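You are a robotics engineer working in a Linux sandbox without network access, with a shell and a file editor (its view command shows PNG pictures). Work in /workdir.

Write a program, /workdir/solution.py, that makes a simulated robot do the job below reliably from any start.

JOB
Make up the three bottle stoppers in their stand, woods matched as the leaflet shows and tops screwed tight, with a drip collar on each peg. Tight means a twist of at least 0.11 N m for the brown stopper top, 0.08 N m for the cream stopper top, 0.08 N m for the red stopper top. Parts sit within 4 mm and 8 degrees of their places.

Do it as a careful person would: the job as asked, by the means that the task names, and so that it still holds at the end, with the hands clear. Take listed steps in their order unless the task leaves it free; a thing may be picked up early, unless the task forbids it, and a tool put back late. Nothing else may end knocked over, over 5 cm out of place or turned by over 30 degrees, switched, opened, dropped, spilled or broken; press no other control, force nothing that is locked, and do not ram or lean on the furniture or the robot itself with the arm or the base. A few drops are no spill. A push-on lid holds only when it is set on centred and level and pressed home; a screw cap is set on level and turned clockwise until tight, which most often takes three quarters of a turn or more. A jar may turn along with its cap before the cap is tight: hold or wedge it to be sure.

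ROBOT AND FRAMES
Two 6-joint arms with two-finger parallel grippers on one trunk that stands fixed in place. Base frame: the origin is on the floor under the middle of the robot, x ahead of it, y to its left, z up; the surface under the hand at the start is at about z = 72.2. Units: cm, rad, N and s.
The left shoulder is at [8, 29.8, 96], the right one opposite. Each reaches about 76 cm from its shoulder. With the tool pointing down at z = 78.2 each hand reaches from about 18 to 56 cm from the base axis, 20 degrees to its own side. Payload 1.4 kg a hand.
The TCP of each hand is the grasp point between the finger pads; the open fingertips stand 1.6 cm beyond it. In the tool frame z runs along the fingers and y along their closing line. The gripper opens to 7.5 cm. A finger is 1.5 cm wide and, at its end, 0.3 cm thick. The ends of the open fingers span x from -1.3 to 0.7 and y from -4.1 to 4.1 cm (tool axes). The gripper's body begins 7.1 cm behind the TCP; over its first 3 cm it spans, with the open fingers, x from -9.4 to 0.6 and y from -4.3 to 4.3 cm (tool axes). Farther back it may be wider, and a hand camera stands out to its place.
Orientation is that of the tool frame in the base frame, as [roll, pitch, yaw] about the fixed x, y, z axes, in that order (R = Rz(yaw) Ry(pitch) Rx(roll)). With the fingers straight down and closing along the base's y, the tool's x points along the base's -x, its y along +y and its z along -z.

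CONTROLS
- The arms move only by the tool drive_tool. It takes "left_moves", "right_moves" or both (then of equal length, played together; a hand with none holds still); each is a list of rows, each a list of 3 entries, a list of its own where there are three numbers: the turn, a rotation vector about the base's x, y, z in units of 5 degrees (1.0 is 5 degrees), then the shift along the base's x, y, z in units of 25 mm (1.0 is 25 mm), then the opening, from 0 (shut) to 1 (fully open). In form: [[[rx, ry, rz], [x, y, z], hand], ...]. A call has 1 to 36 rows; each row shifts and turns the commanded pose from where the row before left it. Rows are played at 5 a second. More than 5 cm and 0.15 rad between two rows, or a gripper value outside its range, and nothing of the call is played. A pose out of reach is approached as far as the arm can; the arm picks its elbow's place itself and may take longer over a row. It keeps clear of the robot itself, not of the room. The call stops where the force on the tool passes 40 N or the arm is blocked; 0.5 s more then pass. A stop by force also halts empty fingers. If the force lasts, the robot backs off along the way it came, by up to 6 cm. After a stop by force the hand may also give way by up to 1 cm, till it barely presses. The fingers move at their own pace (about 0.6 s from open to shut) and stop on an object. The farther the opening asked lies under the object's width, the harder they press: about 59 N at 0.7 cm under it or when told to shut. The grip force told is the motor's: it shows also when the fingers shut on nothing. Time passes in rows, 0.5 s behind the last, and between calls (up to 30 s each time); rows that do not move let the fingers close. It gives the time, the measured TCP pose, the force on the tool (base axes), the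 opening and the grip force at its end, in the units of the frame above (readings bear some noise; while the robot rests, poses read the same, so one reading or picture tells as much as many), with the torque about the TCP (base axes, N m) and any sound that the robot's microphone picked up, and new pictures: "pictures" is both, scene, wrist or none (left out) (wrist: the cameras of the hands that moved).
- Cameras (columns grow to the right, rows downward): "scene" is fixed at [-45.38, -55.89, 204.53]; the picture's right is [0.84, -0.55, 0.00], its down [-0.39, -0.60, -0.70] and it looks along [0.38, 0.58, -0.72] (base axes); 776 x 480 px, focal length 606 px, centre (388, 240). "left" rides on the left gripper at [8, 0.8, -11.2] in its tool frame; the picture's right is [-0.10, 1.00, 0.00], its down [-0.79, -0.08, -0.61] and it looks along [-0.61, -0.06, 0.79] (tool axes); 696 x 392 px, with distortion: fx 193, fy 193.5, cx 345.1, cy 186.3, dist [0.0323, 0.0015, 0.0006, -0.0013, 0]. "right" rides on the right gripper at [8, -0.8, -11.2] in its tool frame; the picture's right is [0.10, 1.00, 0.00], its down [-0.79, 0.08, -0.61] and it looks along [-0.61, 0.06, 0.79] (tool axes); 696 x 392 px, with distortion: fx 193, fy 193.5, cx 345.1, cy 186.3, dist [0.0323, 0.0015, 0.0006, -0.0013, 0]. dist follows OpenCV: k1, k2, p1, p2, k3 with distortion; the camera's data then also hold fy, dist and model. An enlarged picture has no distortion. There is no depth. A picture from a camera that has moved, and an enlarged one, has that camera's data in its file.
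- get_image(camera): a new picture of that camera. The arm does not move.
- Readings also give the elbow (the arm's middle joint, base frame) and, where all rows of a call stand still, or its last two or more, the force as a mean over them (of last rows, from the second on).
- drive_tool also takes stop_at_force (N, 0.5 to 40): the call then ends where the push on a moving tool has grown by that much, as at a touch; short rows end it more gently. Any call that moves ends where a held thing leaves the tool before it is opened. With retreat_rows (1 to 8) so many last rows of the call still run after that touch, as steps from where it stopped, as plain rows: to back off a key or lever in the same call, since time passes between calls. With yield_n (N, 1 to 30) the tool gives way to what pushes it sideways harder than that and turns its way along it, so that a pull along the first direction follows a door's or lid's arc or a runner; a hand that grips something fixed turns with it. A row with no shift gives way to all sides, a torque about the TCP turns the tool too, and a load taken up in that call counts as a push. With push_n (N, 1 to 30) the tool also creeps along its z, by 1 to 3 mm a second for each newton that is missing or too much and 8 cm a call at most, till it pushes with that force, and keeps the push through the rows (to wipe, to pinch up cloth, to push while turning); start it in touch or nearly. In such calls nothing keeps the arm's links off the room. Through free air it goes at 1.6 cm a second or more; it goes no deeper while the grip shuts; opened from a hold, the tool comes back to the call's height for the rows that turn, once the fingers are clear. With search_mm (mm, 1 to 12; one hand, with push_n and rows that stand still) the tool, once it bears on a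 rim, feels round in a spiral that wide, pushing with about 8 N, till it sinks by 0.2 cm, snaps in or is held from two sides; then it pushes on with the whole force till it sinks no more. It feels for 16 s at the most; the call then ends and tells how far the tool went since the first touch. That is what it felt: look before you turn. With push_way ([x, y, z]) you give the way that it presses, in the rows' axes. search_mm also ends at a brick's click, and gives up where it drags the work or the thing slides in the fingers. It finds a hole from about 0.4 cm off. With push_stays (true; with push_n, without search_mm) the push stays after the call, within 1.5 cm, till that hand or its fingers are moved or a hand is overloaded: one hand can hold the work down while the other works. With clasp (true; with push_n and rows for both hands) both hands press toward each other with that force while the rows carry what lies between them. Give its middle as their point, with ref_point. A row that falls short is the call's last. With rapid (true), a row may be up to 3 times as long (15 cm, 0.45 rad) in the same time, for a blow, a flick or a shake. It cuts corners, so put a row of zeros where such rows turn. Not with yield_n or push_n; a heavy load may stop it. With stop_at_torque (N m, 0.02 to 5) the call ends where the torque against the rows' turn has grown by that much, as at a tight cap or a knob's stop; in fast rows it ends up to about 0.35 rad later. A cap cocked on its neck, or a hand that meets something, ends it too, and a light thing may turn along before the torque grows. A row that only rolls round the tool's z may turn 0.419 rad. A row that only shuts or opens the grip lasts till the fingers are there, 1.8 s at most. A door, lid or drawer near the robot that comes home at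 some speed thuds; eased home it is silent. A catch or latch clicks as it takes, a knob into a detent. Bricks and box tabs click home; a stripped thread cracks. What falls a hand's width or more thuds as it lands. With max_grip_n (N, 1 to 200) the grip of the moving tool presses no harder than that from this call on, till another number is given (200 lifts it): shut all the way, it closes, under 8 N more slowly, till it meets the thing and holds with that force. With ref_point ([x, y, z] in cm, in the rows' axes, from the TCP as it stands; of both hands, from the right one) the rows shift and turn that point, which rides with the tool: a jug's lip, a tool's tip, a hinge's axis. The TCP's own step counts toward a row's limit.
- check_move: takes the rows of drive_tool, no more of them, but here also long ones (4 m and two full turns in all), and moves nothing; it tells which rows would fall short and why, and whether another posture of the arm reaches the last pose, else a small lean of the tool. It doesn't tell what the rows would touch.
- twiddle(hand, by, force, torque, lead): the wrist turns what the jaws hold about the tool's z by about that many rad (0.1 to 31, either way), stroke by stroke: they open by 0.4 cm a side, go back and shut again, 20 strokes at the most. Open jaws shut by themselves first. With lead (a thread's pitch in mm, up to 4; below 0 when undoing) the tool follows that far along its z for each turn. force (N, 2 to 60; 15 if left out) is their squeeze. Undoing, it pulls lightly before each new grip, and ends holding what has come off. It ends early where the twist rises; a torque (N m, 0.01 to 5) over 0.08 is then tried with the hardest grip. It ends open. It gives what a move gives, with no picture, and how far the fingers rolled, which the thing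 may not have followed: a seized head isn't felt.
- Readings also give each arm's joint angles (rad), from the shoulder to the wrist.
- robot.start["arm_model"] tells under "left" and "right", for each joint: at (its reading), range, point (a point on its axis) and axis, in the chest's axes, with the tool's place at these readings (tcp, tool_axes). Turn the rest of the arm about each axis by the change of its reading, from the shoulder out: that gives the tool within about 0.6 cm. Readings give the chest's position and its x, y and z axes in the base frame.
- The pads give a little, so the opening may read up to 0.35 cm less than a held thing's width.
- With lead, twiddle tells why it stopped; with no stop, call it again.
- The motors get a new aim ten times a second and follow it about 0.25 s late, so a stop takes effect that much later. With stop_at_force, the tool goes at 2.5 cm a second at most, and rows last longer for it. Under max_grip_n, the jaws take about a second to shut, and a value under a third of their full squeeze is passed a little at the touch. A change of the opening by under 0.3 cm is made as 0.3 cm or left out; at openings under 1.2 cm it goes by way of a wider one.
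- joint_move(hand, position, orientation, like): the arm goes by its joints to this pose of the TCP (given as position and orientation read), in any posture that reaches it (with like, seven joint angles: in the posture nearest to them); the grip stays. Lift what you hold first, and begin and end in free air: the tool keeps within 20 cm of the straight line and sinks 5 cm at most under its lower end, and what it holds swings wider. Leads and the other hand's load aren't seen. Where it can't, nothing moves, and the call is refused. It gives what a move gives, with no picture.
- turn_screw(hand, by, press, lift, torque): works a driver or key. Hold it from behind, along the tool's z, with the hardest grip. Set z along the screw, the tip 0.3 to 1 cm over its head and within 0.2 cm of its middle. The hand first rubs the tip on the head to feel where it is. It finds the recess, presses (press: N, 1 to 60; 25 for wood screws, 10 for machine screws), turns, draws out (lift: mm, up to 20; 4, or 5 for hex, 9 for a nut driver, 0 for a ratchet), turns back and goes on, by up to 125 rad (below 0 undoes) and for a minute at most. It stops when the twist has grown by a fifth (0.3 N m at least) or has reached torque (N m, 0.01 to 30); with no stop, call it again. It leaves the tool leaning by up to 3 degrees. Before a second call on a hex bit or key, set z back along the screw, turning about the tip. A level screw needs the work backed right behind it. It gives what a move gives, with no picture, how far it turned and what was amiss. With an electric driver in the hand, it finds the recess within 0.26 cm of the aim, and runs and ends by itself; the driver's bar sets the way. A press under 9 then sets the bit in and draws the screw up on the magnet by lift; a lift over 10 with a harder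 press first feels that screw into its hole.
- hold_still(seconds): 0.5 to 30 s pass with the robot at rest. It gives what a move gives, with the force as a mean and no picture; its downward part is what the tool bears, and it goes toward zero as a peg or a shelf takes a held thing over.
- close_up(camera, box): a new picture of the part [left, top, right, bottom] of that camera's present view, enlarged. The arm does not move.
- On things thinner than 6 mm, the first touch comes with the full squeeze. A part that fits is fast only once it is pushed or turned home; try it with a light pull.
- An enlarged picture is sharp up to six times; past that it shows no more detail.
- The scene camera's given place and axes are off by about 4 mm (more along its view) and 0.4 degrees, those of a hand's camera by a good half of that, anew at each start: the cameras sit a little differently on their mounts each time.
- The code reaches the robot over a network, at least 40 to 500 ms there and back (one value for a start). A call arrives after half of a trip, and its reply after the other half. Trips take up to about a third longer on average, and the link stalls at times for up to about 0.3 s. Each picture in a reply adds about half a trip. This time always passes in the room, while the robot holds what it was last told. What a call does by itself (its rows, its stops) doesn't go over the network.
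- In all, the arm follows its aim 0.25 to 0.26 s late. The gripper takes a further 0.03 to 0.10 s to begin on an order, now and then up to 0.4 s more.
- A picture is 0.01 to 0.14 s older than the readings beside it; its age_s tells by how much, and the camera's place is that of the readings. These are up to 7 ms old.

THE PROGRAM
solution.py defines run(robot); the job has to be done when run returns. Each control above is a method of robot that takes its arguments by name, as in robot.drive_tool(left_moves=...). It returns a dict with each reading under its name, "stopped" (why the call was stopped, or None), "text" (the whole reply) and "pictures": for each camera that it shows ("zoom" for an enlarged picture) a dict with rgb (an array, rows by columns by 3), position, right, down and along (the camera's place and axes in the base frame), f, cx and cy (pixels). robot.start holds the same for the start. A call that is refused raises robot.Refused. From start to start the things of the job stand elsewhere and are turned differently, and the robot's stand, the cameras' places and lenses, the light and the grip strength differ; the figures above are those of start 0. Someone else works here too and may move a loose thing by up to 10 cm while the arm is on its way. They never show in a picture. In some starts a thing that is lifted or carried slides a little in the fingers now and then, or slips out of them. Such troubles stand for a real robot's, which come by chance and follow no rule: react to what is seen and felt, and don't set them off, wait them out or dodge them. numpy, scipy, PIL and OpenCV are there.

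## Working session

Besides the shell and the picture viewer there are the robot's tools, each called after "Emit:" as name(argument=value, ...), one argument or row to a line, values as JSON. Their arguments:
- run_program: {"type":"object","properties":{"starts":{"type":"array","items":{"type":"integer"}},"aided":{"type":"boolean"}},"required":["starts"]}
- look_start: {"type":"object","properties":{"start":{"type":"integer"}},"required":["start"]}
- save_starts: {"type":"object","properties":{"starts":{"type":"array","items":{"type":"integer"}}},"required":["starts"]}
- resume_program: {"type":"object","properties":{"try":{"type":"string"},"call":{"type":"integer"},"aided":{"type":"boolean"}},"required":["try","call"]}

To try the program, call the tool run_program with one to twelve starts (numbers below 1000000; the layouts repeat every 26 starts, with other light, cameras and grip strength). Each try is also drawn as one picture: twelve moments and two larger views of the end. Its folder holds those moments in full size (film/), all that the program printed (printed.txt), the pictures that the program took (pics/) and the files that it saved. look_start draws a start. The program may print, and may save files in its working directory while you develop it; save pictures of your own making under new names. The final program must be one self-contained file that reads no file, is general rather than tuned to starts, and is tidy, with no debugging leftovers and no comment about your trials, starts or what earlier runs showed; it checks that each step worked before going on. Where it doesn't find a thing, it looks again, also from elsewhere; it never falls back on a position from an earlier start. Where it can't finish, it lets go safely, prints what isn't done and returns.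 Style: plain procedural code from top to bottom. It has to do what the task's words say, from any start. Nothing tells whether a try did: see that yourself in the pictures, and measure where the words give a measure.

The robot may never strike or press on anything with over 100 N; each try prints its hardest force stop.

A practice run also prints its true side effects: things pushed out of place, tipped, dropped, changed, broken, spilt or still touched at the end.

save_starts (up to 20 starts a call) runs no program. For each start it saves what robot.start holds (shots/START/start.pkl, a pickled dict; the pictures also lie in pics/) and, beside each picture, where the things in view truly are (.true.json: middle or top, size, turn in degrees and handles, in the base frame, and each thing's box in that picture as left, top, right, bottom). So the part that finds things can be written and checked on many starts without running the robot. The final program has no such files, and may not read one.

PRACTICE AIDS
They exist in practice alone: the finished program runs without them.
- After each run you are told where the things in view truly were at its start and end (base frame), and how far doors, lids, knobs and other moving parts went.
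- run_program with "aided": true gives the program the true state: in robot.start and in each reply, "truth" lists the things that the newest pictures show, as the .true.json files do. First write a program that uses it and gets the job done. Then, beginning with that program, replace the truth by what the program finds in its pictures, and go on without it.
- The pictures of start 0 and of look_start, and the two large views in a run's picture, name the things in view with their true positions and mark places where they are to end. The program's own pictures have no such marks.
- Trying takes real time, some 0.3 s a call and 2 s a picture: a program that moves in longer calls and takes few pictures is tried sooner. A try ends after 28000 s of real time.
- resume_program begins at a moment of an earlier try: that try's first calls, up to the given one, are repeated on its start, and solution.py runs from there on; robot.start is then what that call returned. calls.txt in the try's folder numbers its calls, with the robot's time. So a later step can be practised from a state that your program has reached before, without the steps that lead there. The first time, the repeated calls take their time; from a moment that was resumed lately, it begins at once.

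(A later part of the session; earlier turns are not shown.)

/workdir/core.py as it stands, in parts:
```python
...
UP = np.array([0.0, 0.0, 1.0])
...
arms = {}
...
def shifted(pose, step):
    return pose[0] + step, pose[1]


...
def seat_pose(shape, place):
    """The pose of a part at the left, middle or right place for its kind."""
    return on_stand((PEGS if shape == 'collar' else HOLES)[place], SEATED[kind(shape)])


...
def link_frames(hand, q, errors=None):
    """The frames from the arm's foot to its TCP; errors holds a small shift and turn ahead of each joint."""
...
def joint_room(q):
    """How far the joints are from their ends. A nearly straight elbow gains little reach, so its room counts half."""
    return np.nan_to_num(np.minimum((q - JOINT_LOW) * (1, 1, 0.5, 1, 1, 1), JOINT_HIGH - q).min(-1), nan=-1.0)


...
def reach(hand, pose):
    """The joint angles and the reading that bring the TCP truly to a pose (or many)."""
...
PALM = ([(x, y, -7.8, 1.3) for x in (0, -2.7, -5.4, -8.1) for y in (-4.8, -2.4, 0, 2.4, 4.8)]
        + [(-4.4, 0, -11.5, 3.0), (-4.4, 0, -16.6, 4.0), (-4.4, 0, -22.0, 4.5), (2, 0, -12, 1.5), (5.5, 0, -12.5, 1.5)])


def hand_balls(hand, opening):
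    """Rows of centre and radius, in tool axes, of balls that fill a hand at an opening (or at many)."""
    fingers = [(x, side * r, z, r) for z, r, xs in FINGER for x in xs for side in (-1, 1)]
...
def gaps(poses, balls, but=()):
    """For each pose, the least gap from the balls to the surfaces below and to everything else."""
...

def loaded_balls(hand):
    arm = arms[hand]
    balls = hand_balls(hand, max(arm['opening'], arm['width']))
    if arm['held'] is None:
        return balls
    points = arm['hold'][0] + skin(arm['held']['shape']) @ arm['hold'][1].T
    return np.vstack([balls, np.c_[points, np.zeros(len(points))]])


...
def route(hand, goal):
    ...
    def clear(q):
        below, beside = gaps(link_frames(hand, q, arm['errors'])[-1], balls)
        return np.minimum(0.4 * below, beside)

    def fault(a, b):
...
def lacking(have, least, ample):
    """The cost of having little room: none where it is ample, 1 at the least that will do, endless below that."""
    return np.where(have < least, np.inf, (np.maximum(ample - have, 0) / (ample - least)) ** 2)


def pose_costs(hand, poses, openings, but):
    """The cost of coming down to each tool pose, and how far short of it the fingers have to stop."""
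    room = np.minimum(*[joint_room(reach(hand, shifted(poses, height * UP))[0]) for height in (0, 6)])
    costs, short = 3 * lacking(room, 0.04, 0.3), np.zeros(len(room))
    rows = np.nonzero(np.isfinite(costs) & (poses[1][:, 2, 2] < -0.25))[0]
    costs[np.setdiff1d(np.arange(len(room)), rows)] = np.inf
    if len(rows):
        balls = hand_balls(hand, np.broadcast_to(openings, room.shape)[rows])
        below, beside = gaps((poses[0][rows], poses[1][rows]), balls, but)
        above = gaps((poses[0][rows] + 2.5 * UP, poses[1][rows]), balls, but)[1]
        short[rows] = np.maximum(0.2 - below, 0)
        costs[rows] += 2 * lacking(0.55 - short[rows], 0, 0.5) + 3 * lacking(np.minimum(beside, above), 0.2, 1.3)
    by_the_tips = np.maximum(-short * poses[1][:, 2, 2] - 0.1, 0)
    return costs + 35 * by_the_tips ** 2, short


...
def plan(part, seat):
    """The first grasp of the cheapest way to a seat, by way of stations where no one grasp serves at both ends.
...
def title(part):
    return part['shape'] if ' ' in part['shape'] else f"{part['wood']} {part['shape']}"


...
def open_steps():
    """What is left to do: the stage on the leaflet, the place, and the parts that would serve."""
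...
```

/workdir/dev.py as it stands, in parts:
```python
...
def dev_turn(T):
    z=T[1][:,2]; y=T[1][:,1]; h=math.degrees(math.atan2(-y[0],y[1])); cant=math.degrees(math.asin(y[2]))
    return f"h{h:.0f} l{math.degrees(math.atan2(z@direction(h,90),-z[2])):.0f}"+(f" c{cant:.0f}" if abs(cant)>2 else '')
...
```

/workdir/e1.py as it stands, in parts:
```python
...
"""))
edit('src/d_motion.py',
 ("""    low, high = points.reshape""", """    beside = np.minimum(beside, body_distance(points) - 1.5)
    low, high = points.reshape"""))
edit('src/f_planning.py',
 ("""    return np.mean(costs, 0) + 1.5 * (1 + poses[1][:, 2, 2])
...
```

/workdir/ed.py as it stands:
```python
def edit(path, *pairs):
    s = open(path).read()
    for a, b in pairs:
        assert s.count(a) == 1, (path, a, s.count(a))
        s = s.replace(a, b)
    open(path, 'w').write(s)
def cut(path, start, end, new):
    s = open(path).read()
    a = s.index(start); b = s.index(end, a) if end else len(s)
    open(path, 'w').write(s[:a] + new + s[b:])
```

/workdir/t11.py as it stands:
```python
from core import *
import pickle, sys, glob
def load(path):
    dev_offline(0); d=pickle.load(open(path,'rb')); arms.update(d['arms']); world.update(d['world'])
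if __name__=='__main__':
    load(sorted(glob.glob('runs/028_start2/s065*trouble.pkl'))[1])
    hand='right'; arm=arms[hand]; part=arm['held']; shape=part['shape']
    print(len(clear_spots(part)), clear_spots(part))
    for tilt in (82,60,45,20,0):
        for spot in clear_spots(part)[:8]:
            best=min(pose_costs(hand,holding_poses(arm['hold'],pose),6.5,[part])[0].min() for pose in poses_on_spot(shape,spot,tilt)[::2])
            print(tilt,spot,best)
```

View /workdir/v/z.png

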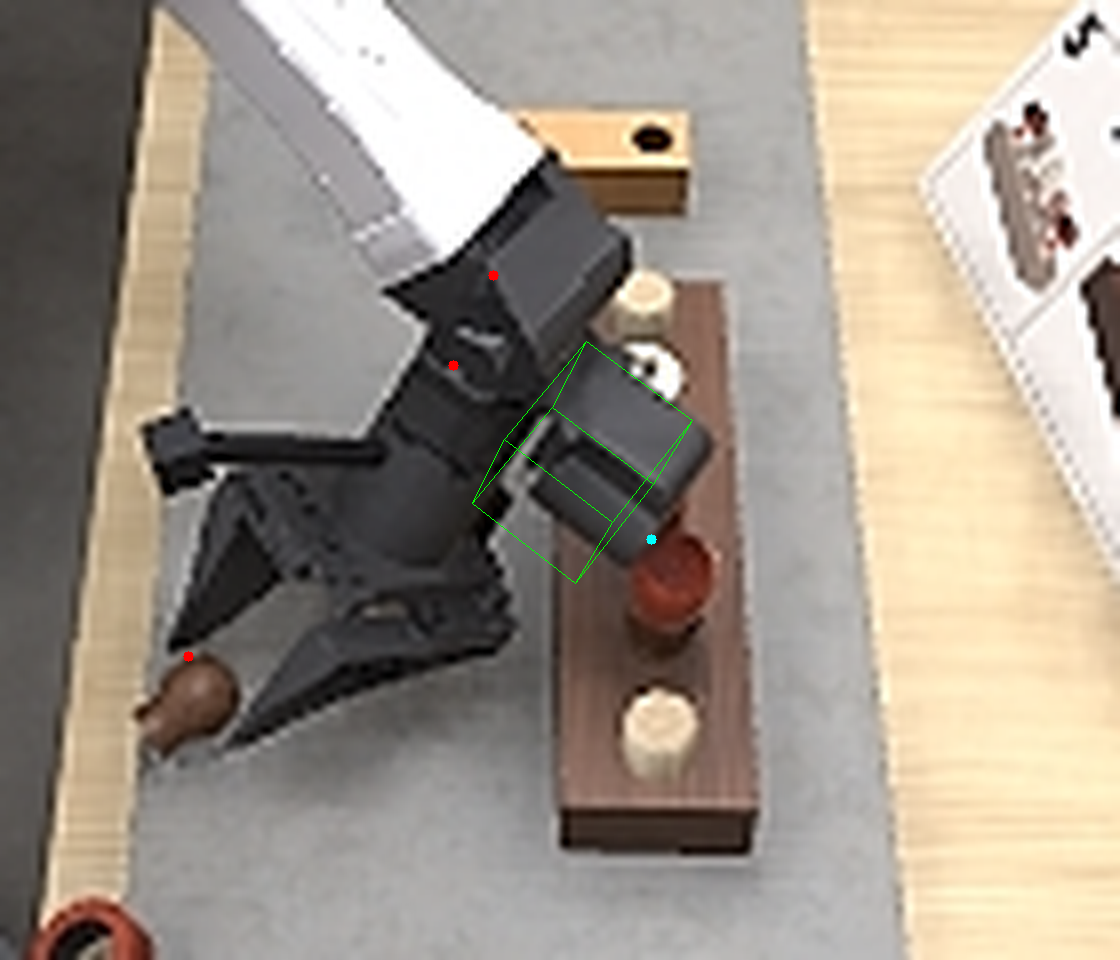

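```bash
cd /workdir && export OMP_NUM_THREADS=1 && cat src/g_handling.py && ls runs/053_start173/*.pkl | sed 's/.*\///' | tr '\n' ' ' | head -c 2500; cat core.py | head -30; nproc
```

```text
# ---------------------------------------------------------------- handling a part

# How high a hand hovers over a grasp, how hard it grips (N), and the opening under which it holds nothing.
HOVER = 5.5
GRIP = 40
EMPTY = 0.8
# The ways that a part may have moved between the pads: along the tool's x and z, and round the closing line.
SLIDES = [(0.7, 0, 0), (-0.7, 0, 0), (0, 0.8, 0), (0, 0, 0.15), (0, 0, -0.15), (0, 0, 0.35), (0, 0, -0.35)]


def title(part):
    return part['shape'] if ' ' in part['shape'] else f"{part['wood']} {part['shape']}"


def enlarge(view, shape, pose):
    return close_up(view, middle(shape, pose), max(length(shape) / 2, 2.0) + 1.2)


def confirm(hand, part):
    """Measures from close by where a loose part lies; it counts as lost where it is not found there."""
    shape, pose = part['shape'], part['pose']
    zoom = enlarge(look(hand), shape, pose)
    upright = angle_between(pose[1][:, 2], UP) < 8
    guesses = [(pose[0], np.eye(3))] if upright else [pose] + [reversed_pose(shape, pose)] * (kind(shape) == 'top')
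    doubt = pose_doubt((0.3, 0.3, 0.12), 0.005 if upright else (0.05, 0.05, 0.15))
    fits = [fit_round_about(shape, guess, [zoom], doubt, known_things([part])) for guess in guesses]
    found, share, count = max(fits, key=lambda fit: fit[1] + 0.05 * (fit is fits[0]))
    dev_log('confirm', title(part), [round(fit[1], 2) for fit in fits], count, 'moved', middle(shape, found) - middle(shape, pose), dev_miss(part, found))  #dev
    dev_shot('confirm', zoom, [(shape, found)])  #dev
    if share < ENOUGH[kind(shape)] - 0.05 or count < 25:
        part['sure'] = False
        raise Trouble(f'the {title(part)} is not where it was')
    part['pose'] = found


def check_hold(hand, view, spread):
    """Measures how the part lies in the hand; a large slide or turn has to fit clearly better."""
    arm = arms[hand]
    shape, tool = arm['held']['shape'], view['tool']
    expected = compose(tool, arm['hold'])
    zoom = enlarge(view, shape, expected)
    lean = 0.01 if shape in REVERSIBLE else 0.4 * spread
    doubt = pose_doubt((spread, 0.3 * spread, spread), (0.4 * lean, lean, 0.4 * lean), tool[1])
    slides = [(0, 0, 0)] + SLIDES
    starts = [shifted(turned(expected, tool[0] + tool[1] @ PAD, rotation(tool[1][:, 1] * turn)), tool[1] @ (x, 0, z))
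              for x, z, turn in slides]
    fits = [fit_part(shape, start, [unmasked(zoom)], doubt) for start in starts]
    pose, share, _ = max(fits, key=lambda fit: fit[1] * min(fit[2], fits[0][2]) * (1.15 if fit is fits[0] else 1))
    dev_keep('hold', zoom, shape=shape, expected=expected, spread=spread, tool=tool)  #dev
    dev_log('SLID', [round(float(fit[1] * fit[2])) for fit in fits]) if pose is not fits[0][0] else None  #dev
    dev_log('hold', title(arm['held']), share, _, 'slid', (middle(shape, pose) - middle(shape, expected)) @ tool[1], np.degrees(np.cross(expected[1][:, 2], pose[1][:, 2]) @ tool[1]), dev_miss(arm['held'], pose), 'ray', unit(pose[0] - view['eye'][0]))  #dev
    dev_shot('hold', zoom, [(shape, pose)])  #dev
    if share > 0.25:
        arm['hold'] = compose(inverse(tool), pose)


def centred(shape, hold):
    """How a part lies in the hand once the fingers have pushed it into their middle."""
    return shifted(hold, (0, -waist(shape, hold)[1], 0))


def pick_up(part, seat):
    """Takes a part on the cheapest way to its seat; tells the plan."""
    shape = part['shape']
    for _ in range(3):
        way, before = plan(part, seat), part['pose']
        if way['cost'] == math.inf:
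            raise Trouble(f'no grasp was found for the {title(part)}')
        hand = way['hand']
        dev_log('PLAN', title(part), hand, way['cost'], dev_turn(way['pose']), 'opening', way['opening'], 'stations', len(way['stations']))  #dev
        world['grasp'] = part, hand, way['pose'][1]
        park(OTHER[hand])
        arms[hand]['opening'] = way['opening']
        travel(hand, shifted(way['pose'], HOVER * UP))
        confirm(hand, part)
        step = waist(shape, part['pose']) - waist(shape, before)
        if np.linalg.norm(step) < 0.8 and angle_between(before[1][:, 2], part['pose'][1][:, 2]) < 8:
            break
    else:
        raise Trouble(f'the {title(part)} does not lie still')
    arm, grasp = arms[hand], shifted(way['pose'], step * (1, 1, 0))
    deeper = shifted(grasp, 0.3 * grasp[1][:, 2])
    if kind(shape) in ('top', 'stopper') and min(gaps(deeper, hand_balls(hand, way['opening']), [part])) > 0.4:
        grasp = deeper if joint_room(reach(hand, deeper)[0]) > 0.1 else grasp
    part['sure'] = False
    move(hand, shifted(grasp, 2.8 * UP))
    steer(hand, np.zeros(3), grasp[0], (0.9, 0.1))
    if np.linalg.norm(tool_pose(hand)[0] - grasp[0]) > 0.7:
        raise Trouble(f'the fingers did not get down to the {title(part)}')
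    grip(hand, 0, GRIP)
    hold = compose(inverse(tool_pose(hand)), part['pose'])
    dev_log('gripped', arm['width'], 'of', way['opening'] - SPARE, 'waist', waist(shape, hold))  #dev
    narrowest = min(2 * max(r for r, _ in PROFILES[shape]), length(shape))
    if not narrowest - 0.8 < arm['width'] < way['opening'] - 0.3:
        raise Trouble(f'the fingers did not close on the {title(part)}')
    if shape in REVERSIBLE and hold[1][2, 2] > 0:
        hold = reversed_pose(shape, hold)
    arm.update(held=part, hold=centred(shape, hold))
    part.update(pose=None, place=None, sure=True)
    move(hand, shifted(grasp, HOVER * UP))
    check_hold(hand, look(hand), 0.3)
    return way


def let_go(hand, steps=(1.0,), pace=0.4):
    """Opens the fingers by each of these steps and lifts them clear."""
    arm = arms[hand]
    for step in steps:
        grip(hand, min(arm['width'] + step, FULL_OPENING))
        arm['held'] = None
    move(hand, shifted(tool_pose(hand), HOVER * UP), pace)


def put_down(hand, pose, tool):
    """Lays the held part on the board. The fingers stay beside it till it lies still, and leave it slowly."""
    part = arms[hand]['held']
    dev_log('PUT DOWN', title(part), dev_turn(tool), middle(part['shape'], pose))  #dev
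    travel(hand, shifted(tool, 3 * UP))
    move(hand, shifted(tool, 1.0 * UP))
    steer(hand, np.zeros(3), tool[0], (0.3, -0.1))
    part['pose'] = pose
    let_go(hand, (0.8, 0.8, 1.0), 0.13)
    if angle_between(pose[1][:, 2], UP) < 45:
        part['pose'] = middle(part['shape'], pose) * (1, 1, 0), np.eye(3)
    confirm(hand, part)


def fetch(part, place):
    """Brings a part into a hand in such a way that it can be seated; tells the hand."""
    for _ in range(4):
        lay = part['pose']
        way = pick_up(part, seat_pose(part['shape'], place))
        hand = way['hand']
        cost = best_seating(hand, part, arms[hand]['hold'], seat_pose(part['shape'], place))[0]
        detour = best_station(hand, part, arms[hand]['hold'], way['stations'] + [{'pose': lay, 'to come': 20.0}])
        dev_log('seating', cost, 'detour', detour[0])  #dev
        if cost < detour[0]:
            return hand
        if detour[0] == math.inf:
            break
        put_down(hand, *detour[1:])
    raise Trouble(f'the {title(part)} could not be taken the right way round')


# ---------------------------------------------------------------- seating a part

# Where the pecks come down, outward from the shoulder and to the side. A part that is pressed on a rim slides outward.
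PECKS = [(-0.12, 0), (-0.12, 0), (-0.15, -0.13), (-0.15, 0.13), (0.08, 0), (-0.3, 0), (-0.12, -0.23), (-0.12, 0.23),
         (0.1, -0.12), (0.1, 0.12)]


def find_entry(hand, shape, place):
    """Measures in one view how the part lies in the hand and where the hole, stud or peg is that it goes to.

    Also tells whether the view shows the stand where it should be.
    """
    view = look(hand)
    check_hold(hand, view, 0.15)
    y = (PEGS if shape == 'collar' else HOLES)[place]
    stand, shown, _ = fit_edges(stand_outline, world['stand'], [view],
                                pose_doubt((0.2, 0.2, 0.1), (0.003, 0.003, 0.01)), (0.4, 0.3, 0.2, 0.15))
    dev_log('  stand', shown, _, difference(world['stand'], stand) * [1, 1, 1, 57, 57, 57])  #dev
    entry = compose(stand, (np.array([0, y, ENTRY[kind(shape)]]), np.eye(3)))[0]
    zoom = close_up(view, entry, 3.0)
    doubt = pose_doubt(0.05, 0.003)
    if kind(shape) in ('cone', 'stopper'):
        pose, share, _ = fit_edges(stand_outline, stand, [zoom], doubt, (0.15, 0.1, 0.1))
        seen = compose(pose, (np.array([0, y, ENTRY[kind(shape)]]), np.eye(3)))[0]
        dev_shot('entry', zoom, [], pose)  #dev
    else:
        target, foot = ('peg', STAND[1][2]) if shape == 'collar' else ('cone', SEATED['cone'])
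        expected = compose(stand, (np.array([0, y, foot]), np.eye(3)))
        others = [(other, pose) for other, pose in things_in_view()
                  if other != target or np.linalg.norm(pose[0] - expected[0]) > 2]
        pose, share, _ = fit_part(target, expected, [zoom], doubt, (0.2, 0.15, 0.1, 0.1), others)
        seen = pose[0] + pose[1][:, 2] * (ENTRY[kind(shape)] - foot)
        dev_shot('entry', zoom, [(target, pose)])  #dev
    dev_log('  entry', share, _, seen - entry, 'nominal', seen - on_stand(y, ENTRY[kind(shape)])[0])  #dev
    return seen if share > 0.3 else entry, shown > 0.4


def foot_of_held(hand):
    return compose(tool_pose(hand), arms[hand]['hold'])[0]


def level_over(hand, point):
    """Moves the held part upright to a point."""
    tool = tool_pose(hand)
    foot, axes = compose(tool, arms[hand]['hold'])
    move(hand, shifted(turned(tool, foot, swing(axes[:, 2], UP)), point - foot))


def approach(hand, place):
    """Brings the held part over its place and tells the entry. If the stand isn't seen there, the other hand looks."""
    part, shape = arms[hand]['held'], arms[hand]['held']['shape']
    confirmed = None
    for _ in range(3):
        cost, tool = best_seating(hand, part, arms[hand]['hold'], seat_pose(shape, place))
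        if cost == math.inf:
            raise Trouble(f"the {title(part)} can't be brought to its place as it is held")
        travel(hand, shifted(tool, (ENTRY[kind(shape)] - SEATED[kind(shape)] + 2.0) * UP))
        entry, shown = find_entry(hand, shape, place)
        if shown or world['stand'] is confirmed:
            return entry
        dev_log('STAND GONE?', dev_stand())  #dev
        confirmed = world['stand']
        rise(hand, 7.0)
        find_stand(OTHER[hand])
        park(OTHER[hand])
    raise Trouble('the stand does not stay in its place')


def insert(hand, place):
    """Sets the held part over its hole, stud or peg, pecks till it sinks, and lowers it to its seat."""
    arm = arms[hand]
    shape = arm['held']['shape']
    depth = ENTRY[kind(shape)] - SEATED[kind(shape)]
    entry = approach(hand, place)
    level_over(hand, entry + 1.3 * UP)
    outward = unit((entry - shoulder(hand)) * (1, 1, 0))
    sideways = np.cross(UP, outward)
    for i, (out, side) in enumerate(PECKS):
        if i % 2 == 0:
            entry = find_entry(hand, shape, place)[0]
            if angle_between(compose(tool_pose(hand), arm['hold'])[1][:, 2], UP) > 2.5:
                dev_log('  relevel', angle_between(compose(tool_pose(hand), arm['hold'])[1][:, 2], UP))  #dev
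                level_over(hand, entry + 1.3 * UP)
        goal = entry + out * outward + side * sideways
        steer(hand, arm['hold'][0], goal, (0.9, 0.5))
        for _ in range(2):
            stray = (goal - foot_of_held(hand)) @ sideways
            if abs(stray) > 0.08:
                nudge(hand, stray * sideways)
        free, height = arm['aim'], foot_of_held(hand)[2] - entry[2]
        dev_log('peck', i, 'from', (foot_of_held(hand) - entry) @ np.array([outward, sideways, UP]).T)  #dev
        nudge(hand, -(height + 1.2) * UP, 0.15)
        for _ in range(4):
            miss = entry + side * sideways - foot_of_held(hand)
            dev_log('   at', (foot_of_held(hand) - entry) @ np.array([outward, sideways, UP]).T)  #dev
            if miss[2] > 0.35:
                drive(hand, [shifted(free, -(height + depth + 0.3) * UP)], 0.2, rests=0)
                return entry
            nudge(hand, unit(miss * (1, 1, 0)) * np.clip(1.5 * np.linalg.norm(miss[:2]), 0.15, 0.35), 0.2)
        drive(hand, [shifted(free, 1.2 * UP)], 0.4, rests=0)
    raise Trouble(f"the {title(arm['held'])} does not go on")


def press_home(hand, entry):
    """Pushes the held part down to its seat. A hard push drags the stand, so the last bit is left to its weight."""
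    shape, pushed = arms[hand]['held']['shape'], 0.0
    for near_enough in (0.15, 0.55, 0.55):
        left = foot_of_held(hand)[2] - entry[2] + ENTRY[kind(shape)] - SEATED[kind(shape)]
        dev_log('  home', foot_of_held(hand) - entry, left)  #dev
        if left < near_enough:
            break
        push = min(left + 0.2, 1.0)
        nudge(hand, -push * UP, 0.2)
        pushed += push
    if pushed > 1:
        nudge(hand, pushed * UP, 0.2)


def fit_at_seat(part, place, views):
    """Looks for a part on or over its seat. Notes its pose (none if it is not there) and its place if it sits well."""
    shape = part['shape']
    seat = seat_pose(shape, place)
    others = [thing for thing in known_things([part]) if np.linalg.norm((thing[1][0] - seat[0])[:2]) > 2]
    snug = pose_doubt((0.1, 0.1, 0.05), 0.01)
    askew = pose_doubt((0.1, 0.1, 0.3), (0.05, 0.05, 0.01))
    fits = [fit_part(shape, seat, views, snug, others=others)]
    fits += [fit_part(shape, shifted(seat, height * UP), views, askew, others=others)
             for height in np.linspace(0, ENTRY[kind(shape)] - SEATED[kind(shape)], 4)]
    pose, share, _ = max(fits, key=lambda fit: fit[1] + 0.12 * (fit is fits[0]))
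    dev_keep('seat', views[0], shape=shape, seat=seat, others=others, stand=world['stand']) if views else None  #dev
    dev_log('SEATED?', title(part), place, [round(fit[1], 2) for fit in fits], _, pose[0] - seat[0], angle_between(pose[1][:, 2], UP), dev_miss(part, seat))  #dev
    dev_shot('seated', views[0], [(shape, pose)]) if views else None  #dev
    part.update(pose=pose if share > ENOUGH[kind(shape)] - 0.08 else None, place=None)
    if part['pose'] is not None and np.linalg.norm(pose[0] - seat[0]) < 0.45 and angle_between(pose[1][:, 2], UP) < 8:
        part.update(pose=seat, place=None if kind(shape) == 'top' else place)


def set_in_place(hand, place):
    part = arms[hand]['held']
    press_home(hand, insert(hand, place))
    seat = seat_pose(part['shape'], place)
    part.update(pose=seat, sure=False)
    let_go(hand)
    fit_at_seat(part, place, [enlarge(look(hand), part['shape'], seat)])
    if part['place'] is None:
        part['pose'] = seat
        raise Trouble(f'the {title(part)} does not sit at its place')
    part['sure'] = True
f0327.pkl f0828.pkl k0126_hold.pkl k0130_hold.pkl k0135_hold.pkl k0145_seat.pkl k0157_hold.pkl k0161_hold.pkl k0166_hold.pkl k0177_seat.pkl k0189_hold.pkl k0213_hold.pkl k0217_hold.pkl k0222_hold.pkl k0233_seat.pkl k0246_hold.pkl k0250_hold.pkl k0255_hold.pkl k0265_seat.pkl k0277_hold.pkl k0281_hold.pkl k0286_hold.pkl k0296_seat.pkl k0308_hold.pkl k0312_hold.pkl k0332_hold.pkl k0337_hold.pkl k0347_seat.pkl k0360_hold.pkl k0383_hold.pkl k0387_hold.pkl k0392_hold.pkl k0409_hold.pkl k0469_hold.pkl k0473_hold.pkl k0478_hold.pkl k0488_seat.pkl k0500_hold.pkl k0504_hold.pkl k0509_hold.pkl k0526_hold.pkl k0587_hold.pkl k0591_hold.pkl k0596_hold.pkl k0606_seat.pkl k0619_hold.pkl k0623_hold.pkl k0628_hold.pkl k0647_hold.pkl k0708_hold.pkl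 k0712_hold.pkl k0717_hold.pkl k0727_seat.pkl k0740_hold.pkl k0764_hold.pkl k0768_hold.pkl k0773_hold.pkl k0784_seat.pkl k0797_hold.pkl k0801_hold.pkl k0806_hold.pkl k0817_seat.pkl k0843_seat.pkl k0857_seat.pkl s0114_found.pkl s0145_steel_cone.pkl s0177_steel_cone.pkl s0233_steel_cone.pkl s0265_brown_ring.pkl s0296_red_ring.pkl s0327_stand.pkl s0347_cream_ring.pkl s0469_tight.pkl s0488_cream_top.pkl s0587_tight.pkl s0606_red_top.pkl s0708_tight.pkl s0727_brown_top.pkl s0784_red_collar.pkl s0817_red_collar.pkl s0828_stand.pkl s0857_found.pkl """Makes up three bottle stoppers in their stand and puts a drip collar on each peg.

Lengths are in cm. Unless said otherwise, places are in the board frame: its origin is the middle of the
parts board's top face, x points away from the robot, y to its left and z up. The hand cameras tie each
arm to that frame: every picture of the board, rack and stand refines a model of the arm's errors.
"""
import itertools
import math

import cv2
import numpy as np
from scipy.spatial.transform import Rotation

UP = np.array([0.0, 0.0, 1.0])
SIDE = {'left': 1.0, 'right': -1.0}
OTHER = {'left': 'right', 'right': 'left'}

# The robot's joint ranges. The elbow stays short of straight, where the reckoned force is not to be trusted.
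JOINT_LOW = np.array([-2.58, -1.53, 0.43, -1.535, 0.035, -2.059])
JOINT_HIGH = np.array([3.01, 2.05, 3.05, 1.535, 3.106, 2.059])
WRIST_TO_TCP = np.array([4.4, 0.0, 16.63])
POINTING_DOWN = np.diag([-1.0, 1.0, -1.0])
FULL_OPENING = 7.5
FULL_GRIP = 59
# In the base frame: the beam that bears the arms, and how thick a shoulder is.
BEAM = (np.array([-30.0, -43.0, 0.0]), np.array([16.0, 43.0, 85.5]))
SHOULDER_RADIUS = 5.5

# The furniture of the job.
BOARD_HEIGHT = 73.4
1
```

```bash
cd /workdir && cat src/i_job.py; sed -n 120,175p src/e_looking.py
```

```text
# ---------------------------------------------------------------- the job

# How often a step is tried, and after how many troubles in all the job is given up.
ATTEMPTS = 7
TROUBLES = 35


def open_steps():
    """What is left to do: the stage on the leaflet, the place, and the parts that would serve."""
    steps = []
    for place, (ring, top) in WOODS.items():
        stoppers = [part for part in world['parts'] if kind(part['shape']) == 'stopper' and part['wood'] == top]
        stage = 2 if stoppers else len(stack_at(place))
        wanted = [('cone', 'steel'), ('ring', ring), (top + ' top', top)][stage]
        parts = [part for part in world['parts'] if (part['shape'], part['wood']) == wanted and part['place'] is None]
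        if not stoppers or stoppers[0]['place'] != place or stoppers[0]['shape'].startswith('loose'):
            steps.append((stage, place, stoppers or parts))
    collars = [part for part in world['parts'] if part['shape'] == 'collar']
    return steps + [(3, place, [part for part in collars if part['place'] is None])
                    for place in PEGS if all(part['place'] != place for part in collars)]


def choose_step(tries):
    """The stage, place and part of the easiest step of the earliest stage that can be worked on."""
    steps = [(stage, place, part) for stage, place, parts in open_steps() for part in parts
             if tries.count((stage, place)) < ATTEMPTS]
    steps = [step for step in steps if step[0] == min(stage for stage, _, _ in steps)]

    def effort(step):
        stage, place, part = step
        if part['pose'] is None:
            return math.inf
        way = plan(part, seat_pose(part['shape'], place))
        far_side_first = 0.1 * HOLES[place] * SIDE[way['hand']]
        dev_log('   option', title(part), place, way['hand'], way['cost'])  #dev
        cost = np.clip(way['cost'], 4.0, 50.0) + 0.05 * min(way['cost'], 4.0)
        return cost + far_side_first + 3 * tries.count((stage, place))

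    return min(steps, key=effort) if len(steps) > 1 else (steps or [None])[0]


def do_step(place, part):
    on_its_stud = np.linalg.norm(part['pose'][0] - seat_pose(part['shape'], place)[0]) < 1
    hand = fetch(part, place)
    if kind(part['shape']) == 'top' and not (on_its_stud and cone_came_along(hand, place)):
        screw_on(hand, place)
    if arms[hand]['held']['shape'].startswith('loose'):
        tighten(hand)
        dev_state('tight')  #dev
    set_in_place(hand, place)


def own_seat(part, point, within):
    """The place under a point where the part belongs and could sit, if there is one."""
    for _, place, parts in open_steps():
        if among(part, parts) and np.linalg.norm((seat_pose(part['shape'], place)[0] - point)[:2]) < within:
            return place
    return None


def lay_aside(hand):
    """Puts a held stopper back in its hole, or else the held part on a free spot, as flat as the hand can."""
    arm = arms[hand]
    part, shape = arm['held'], arm['held']['shape']
    check_hold(hand, look(hand), 0.4)
    place = own_seat(part, np.zeros(3), math.inf)
    if kind(shape) == 'stopper' and part['sure']:
        part['sure'] = False
        if best_seating(hand, part, arm['hold'], seat_pose(shape, place))[0] < math.inf:
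            return set_in_place(hand, place)
    for tilt in RESTS[shape] + (60, 45, 20, 0):
        stations = [{'pose': pose, 'to come': 0.0}
                    for spot in clear_spots(part)[:8] for pose in poses_on_spot(shape, spot, tilt)[::2]]
        cost, pose, tool = best_station(hand, part, arm['hold'], stations)
        if cost < math.inf:
            return put_down(hand, pose, tool)
    raise Trouble(f'there is no place to put the {title(part)} down')


def note_drop(hand):
    """Takes a part that has left the hand to be on the seat or the surface below."""
    arm = arms[hand]
    part, pose = arm['held'], compose(tool_pose(hand), arm['hold'])
    print(f'The {title(part)} slipped out of the fingers.')
    place = own_seat(part, pose[0], 1.5)
    below = np.r_[waist(part['shape'], pose)[:2], surface_height(waist(part['shape'], pose))]
    part.update(pose=poses_on_spot(part['shape'], below, RESTS[part['shape']][0])[0] if place is None
                else seat_pose(part['shape'], place), sure=False)
    arm['held'] = None


def free_hands():
    """Notes what the hands have dropped, lifts them clear and lays aside what they still hold."""
    for hand, arm in arms.items():
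        if arm['held'] is not None:
            grip(hand, 0, GRIP)
            if arm['width'] < EMPTY:
                note_drop(hand)
        elif arm['opening'] == 0:
            grip(hand, min(arm['width'] + SPARE, FULL_OPENING))
        if arm['sightings'] and tool_pose(hand)[0][2] < 14:
            arm['aim'] = arm['reading']
            rise(hand, HOVER)
    for hand, arm in arms.items():
        if arm['held'] is not None:
            park(OTHER[hand])
            arm['held']['pose'] = None
            lay_aside(hand)


def find_again():
    """Looks at the stand and the parts in doubt, round about for those that are gone, then all over the board."""
    ready = [hand for hand in SIDE if 'sample view' in arms[hand]]
    if ready:
        find_stand(nearer_hand(world['stand'][0], ready))
    for hand in SIDE:
        parts = [part for part in world['parts']
                 if not part['sure'] and part['pose'] is not None and nearer_hand(part['pose'][0]) == hand]
        spots = [middle(part['shape'], part['pose']) for part in parts]
        views = inspect(hand, spots)
        for part, spot in zip(parts, spots):
            part.update(place=None, sure=True)
            place = own_seat(part, spot, 1.5)
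            if place is None:
                part['pose'] = None
            else:
                fit_at_seat(part, place, best_views(views, spot, 3))
        if views and lost_parts():
            recognise(views, spots)
            take_stock(hand, views)
    if lost_parts():
        survey()


def work():
    """Does step after step and checks the stand at the end; after any trouble it frees the hands and looks anew."""
    tries, troubles, in_order, checked = [], 0, False, False
    while troubles < TROUBLES:
        try:
            if not in_order:
                free_hands()
                find_again()
                in_order = True
                dev_state('found')  #dev
            step = choose_step(tries)
            if step is None and checked:
                return
            if step is None:
                for part in world['parts']:
                    part['sure'] = part['place'] is None or kind(part['shape']) not in ('stopper', 'collar')
                in_order, checked = False, True
                continue
            stage, place, part = step
            tries.append((stage, place))
            checked = False
            dev_log('STEP', stage, place, title(part))  #dev
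            if part['pose'] is None:
                raise Trouble(f'the {title(part)} has not been found')
            do_step(place, part)
            world['grasp'] = None
            dev_state(title(part))  #dev
        except (Trouble, np.linalg.LinAlgError) as trouble:
            troubles, in_order = troubles + 1, False
            world['failed'] += [world['grasp']] if world['grasp'] else []
            world['grasp'] = None
            print(f'Trying again: {trouble}.')
            dev_log('TROUBLE', trouble)  #dev
            dev_state('trouble')  #dev


def finish():
    """Lets go of whatever is still held, parks both arms and tells how the job stands."""
    for _ in range(3):
        try:
            free_hands()
            for hand in SIDE:
                park(hand)
            break
        except Trouble as trouble:
            print(f'The hands are not clear yet: {trouble}.')
    for stage, place, _ in open_steps():
        print(f"Not done: the {place} {('cone', 'ring', 'top', 'collar')[stage]}.")
    if not open_steps():
        print('All three stoppers are made up and tight, and both collars are on their pegs.')


def run(robot):
    begin(robot)
    work()
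    finish()
    view['sighted'] = sight(view)
    return view


def find_board(hand):
    for place in FIRST_LOOKS:
        swing_to(hand, solve_joints(hand, mirrored(hand, *place)))
        view = look(hand)
        if view['sighted']:
            return view
    raise Trouble('the parts board was not found')


def look_round(hand):
    """Wide pictures of the hand's half of the board, from other places in each survey."""
    park(OTHER[hand])
    views = [] if arms[hand]['sightings'] else [find_board(hand)]
    for x, y, z, heading, lean in ROUND + math.sin(2 * world['surveys']) * np.array([2, 4, 0, 25, 0]):
        poses = [mirrored(hand, x, y, z, heading, lean + more) for more in range(0, 50, 5)]
        for pose in [pose for pose in poses if joint_room(reach(hand, pose)[0]) > 0.09
                     and gaps(pose, hand_balls(hand, FULL_OPENING))[1] > 0.5][:1]:
            travel(hand, pose)
            views.append(look(hand))
    arms[hand]['sample view'] = views[-1]
    return views


def viewpoints(hand):
    """Reachable poses clear of everything, each with the view that the camera would have."""
    x, y, heading, lean = np.array(list(itertools.product(range(-18, 15, 8), range(-6, 45, 8), range(-90, 91, 30),
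                                                          (-12, 8, 28)))).T
    poses = np.c_[x, y * SIDE[hand], np.full(len(x), 16.0)], tool_axes(heading, lean)
    q = rough_joints(hand, poses)
    usable = (joint_room(q) > 0.13) & (np.minimum(*gaps(poses, hand_balls(hand, FULL_OPENING))) > 4)
    model = arms[hand]['sample view']
    mount = compose(inverse(model['tool']), model['eye'])
    return [(pose, angles, dict(model, eye=compose(pose, mount)))
            for pose, angles in zip(zip(poses[0][usable], poses[1][usable]), q[usable])]


def inspect(hand, spots, times=3, closely=True):
    """Pictures of each spot from several sides."""
    if not spots:
        return []
    park(OTHER[hand])
    spots = np.array(spots)
    corners = spots[:, None] + np.array([[2.5, 0, 0], [-2.5, 0, 0], [0, 2.5, 0], [0, -2.5, 0], [0, 0, 4]])
    choices = viewpoints(hand)
    backs = np.array([view['eye'][0] for _, _, view in choices])[:, None] - spots
    far, backs = np.linalg.norm(backs, axis=2), unit(backs)
    worth = np.array([(in_picture(view, corners).all(1) & in_sight(view, spots + 0.5 * UP)) for _, _, view in choices])
    worth = worth * np.minimum(1, 28 / far) * (0.4 + 0.6 * backs[..., 2]) * (far < 45)
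    seen, views = np.zeros(len(spots)), []
    for _ in range(3 * times):
        gains = worth * (seen < times)
        ways = np.array([np.abs(q - arms[hand]['q']).max() for _, q, _ in choices])
```

```bash
cd /workdir && export OMP_NUM_THREADS=1 && python - <<'E'
from ed import *
edit('src/d_motion.py',
("""(2, 0, -12, 1.5), (5.5, 0, -12.5, 1.5)])

""", """(2, 0, -12, 1.5), (5.5, 0, -12.5, 1.5)])
# Balls that fill the motor behind the wrist, in the axes of its own link. It dips when the fingers lean back.
WRIST_MOTOR = np.array([(5.3, 0, 0, 4.3), (7.8, 0, 0, 4.3)])

"""),
("""def loaded_balls(hand):
""", """def motor_gap(hand, q, but=()):
    return np.minimum(*gaps(link_frames(hand, q, arms[hand]['errors'])[4], WRIST_MOTOR, but))


def loaded_balls(hand):
"""),
("""        return np.minimum(0.4 * below, beside)
""", """        return np.min([0.4 * below, beside, motor_gap(hand, q)], 0)
"""))
edit('src/f_planning.py',
("""    room = np.minimum(*[joint_room(reach(hand, shifted(poses, height * UP))[0]) for height in (0, 6)])
""", """    q = reach(hand, poses)[0]
    room = np.minimum(joint_room(q), joint_room(reach(hand, shifted(poses, 6 * UP))[0]))
"""),
("""        short[rows] = np.maximum(0.2 - below, 0)
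        costs[rows] += 2 * lacking(0.55 - short[rows], 0, 0.5) + 3 * lacking(np.minimum(beside, above), 0.2, 1.3)
""", """        beside = np.min([beside, above, motor_gap(hand, q[rows], but)], 0)
        short[rows] = np.maximum(0.2 - below, 0)
        costs[rows] += 2 * lacking(0.55 - short[rows], 0, 0.5) + 3 * lacking(beside, 0.2, 1.3)
"""))
E
cat build.py; python build.py; cat > t60.py <<'E'
import core, glob, sys, time
from t11 import *
MOT=core.WRIST_MOTOR.copy()
for path in sys.argv[1:]:
    load(path)
    steps=[(s,pl,p) for s,pl,ps in open_steps() for p in ps if p['pose'] is not None]
    if not steps: continue
    m=min(s for s,_,_ in steps)
    seen=set()
    for s,pl,p in steps:
        if s!=m or id(p) in seen: continue
        seen.add(id(p))
        core.WRIST_MOTOR=np.array([(0,0,0,0.1)])
        a=plan(p,seat_pose(p['shape'],pl))
        core.WRIST_MOTOR=MOT
        g=motor_gap(a['hand'],reach(a['hand'],a['pose'])[0],[p]) if np.isfinite(a['cost']) else np.nan
        if g<1.5 or a['cost']>4:
            b=plan(p,seat_pose(p['shape'],pl))
            if abs(a['cost']-b['cost'])>0.02: print(path.split('/',1)[1],title(p),pl,'old',a['hand'],round(a['cost'],2),dev_turn(a['pose']),'gap',round(float(g),1),'| new',b['hand'],round(b['cost'],2),dev_turn(b['pose']),flush=True)
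E
time python t60.py runs/053_start173/s0606*.pkl runs/053_start173/s0488*.pkl runs/053_start173/s0114*.pkl
```

```text
import sys, glob, re
final = '--final' in sys.argv
extra = [a for a in sys.argv[1:] if not a.startswith('--')]
text = '\n\n'.join(open(f).read().rstrip('\n') + '\n' for f in sorted(glob.glob('src/*.py')))
if final:
    text = ''.join(l for l in text.splitlines(True) if not l.rstrip().endswith('#dev'))
    text = re.sub(r'\n{4,}', '\n\n\n', text)
else:
    text += '\n\n' + open('dev.py').read()
open('core.py', 'w').write(text)
for f in extra:
    text += '\n\n' + open(f).read()
open('solution.py', 'w').write(text)
compile(text, 'solution.py', 'exec')
import ast, builtins, symtable, collections
names = collections.Counter(n.name for n in ast.parse(text).body if isinstance(n, ast.FunctionDef))
for n, c in names.items():
    if c > 1: print('DUPLICATE', n)
top = symtable.symtable(text, 's', 'exec')
known = {s.get_name() for s in top.get_symbols() if s.is_assigned() or s.is_imported() or s.is_namespace()} | set(dir(builtins))
used = set()
def walk(t):
    for s in t.get_symbols():
        if s.is_global() and s.is_referenced():
            used.add(s.get_name())
            if s.get_name() not in known: print('UNDEFINED', s.get_name(), 'in', t.get_name())
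        if t is not top and s.is_local() and s.get_name() in names and not t.get_name().startswith('dev'): print('shadows', s.get_name(), 'in', t.get_name())
    for c in t.get_children(): walk(c)
walk(top)
if final: print('unused', sorted(n for n in known - set(dir(builtins)) - used if n != 'run'))
053_start173/s0606_red_top.pkl brown top left old left 0.34 h33 l-35 gap -3.5 | new left 0.54 h33 l-20
053_start173/s0488_cream_top.pkl brown top left old left 0.34 h33 l-35 gap -0.9 | new left 0.44 h33 l-25
real	0m27.239s
user	0m14.147s
sys	0m1.555s
```

```bash
cd /workdir && export OMP_NUM_THREADS=1 && ls -d runs/04[0346]_* runs/053_* | wc -l; files=$(for d in runs/053_* runs/046_* runs/044_*; do ls $d/s*_found.pkl | head -1; ls $d/s*_ring.pkl | tail -1; ls $d/s*_cone.pkl | tail -1; ls $d/s*_top.pkl; done 2>/dev/null); echo $files | wc -w; timeout 570 python t60.py $files 2>&1 | tail -70
```

```text
52
178
053_start173/s0347_cream_ring.pkl brown top left old left 0.34 h33 l-35 gap -0.9 | new left 0.44 h33 l-25
053_start173/s0488_cream_top.pkl brown top left old left 0.34 h33 l-35 gap -0.9 | new left 0.44 h33 l-25
053_start173/s0606_red_top.pkl brown top left old left 0.34 h33 l-35 gap -3.5 | new left 0.54 h33 l-20
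```

```bash
cd /workdir && export OMP_NUM_THREADS=1 && python build.py --final && awk 'length>120' solution.py; grep -n "dev_\|#dev" solution.py; cp -r src src_bak55; cp solution.py final55.py
```

```text
unused ['CONE_BANDS', '_', 'distance_table', 'hole_edges', 'outline_table']
```

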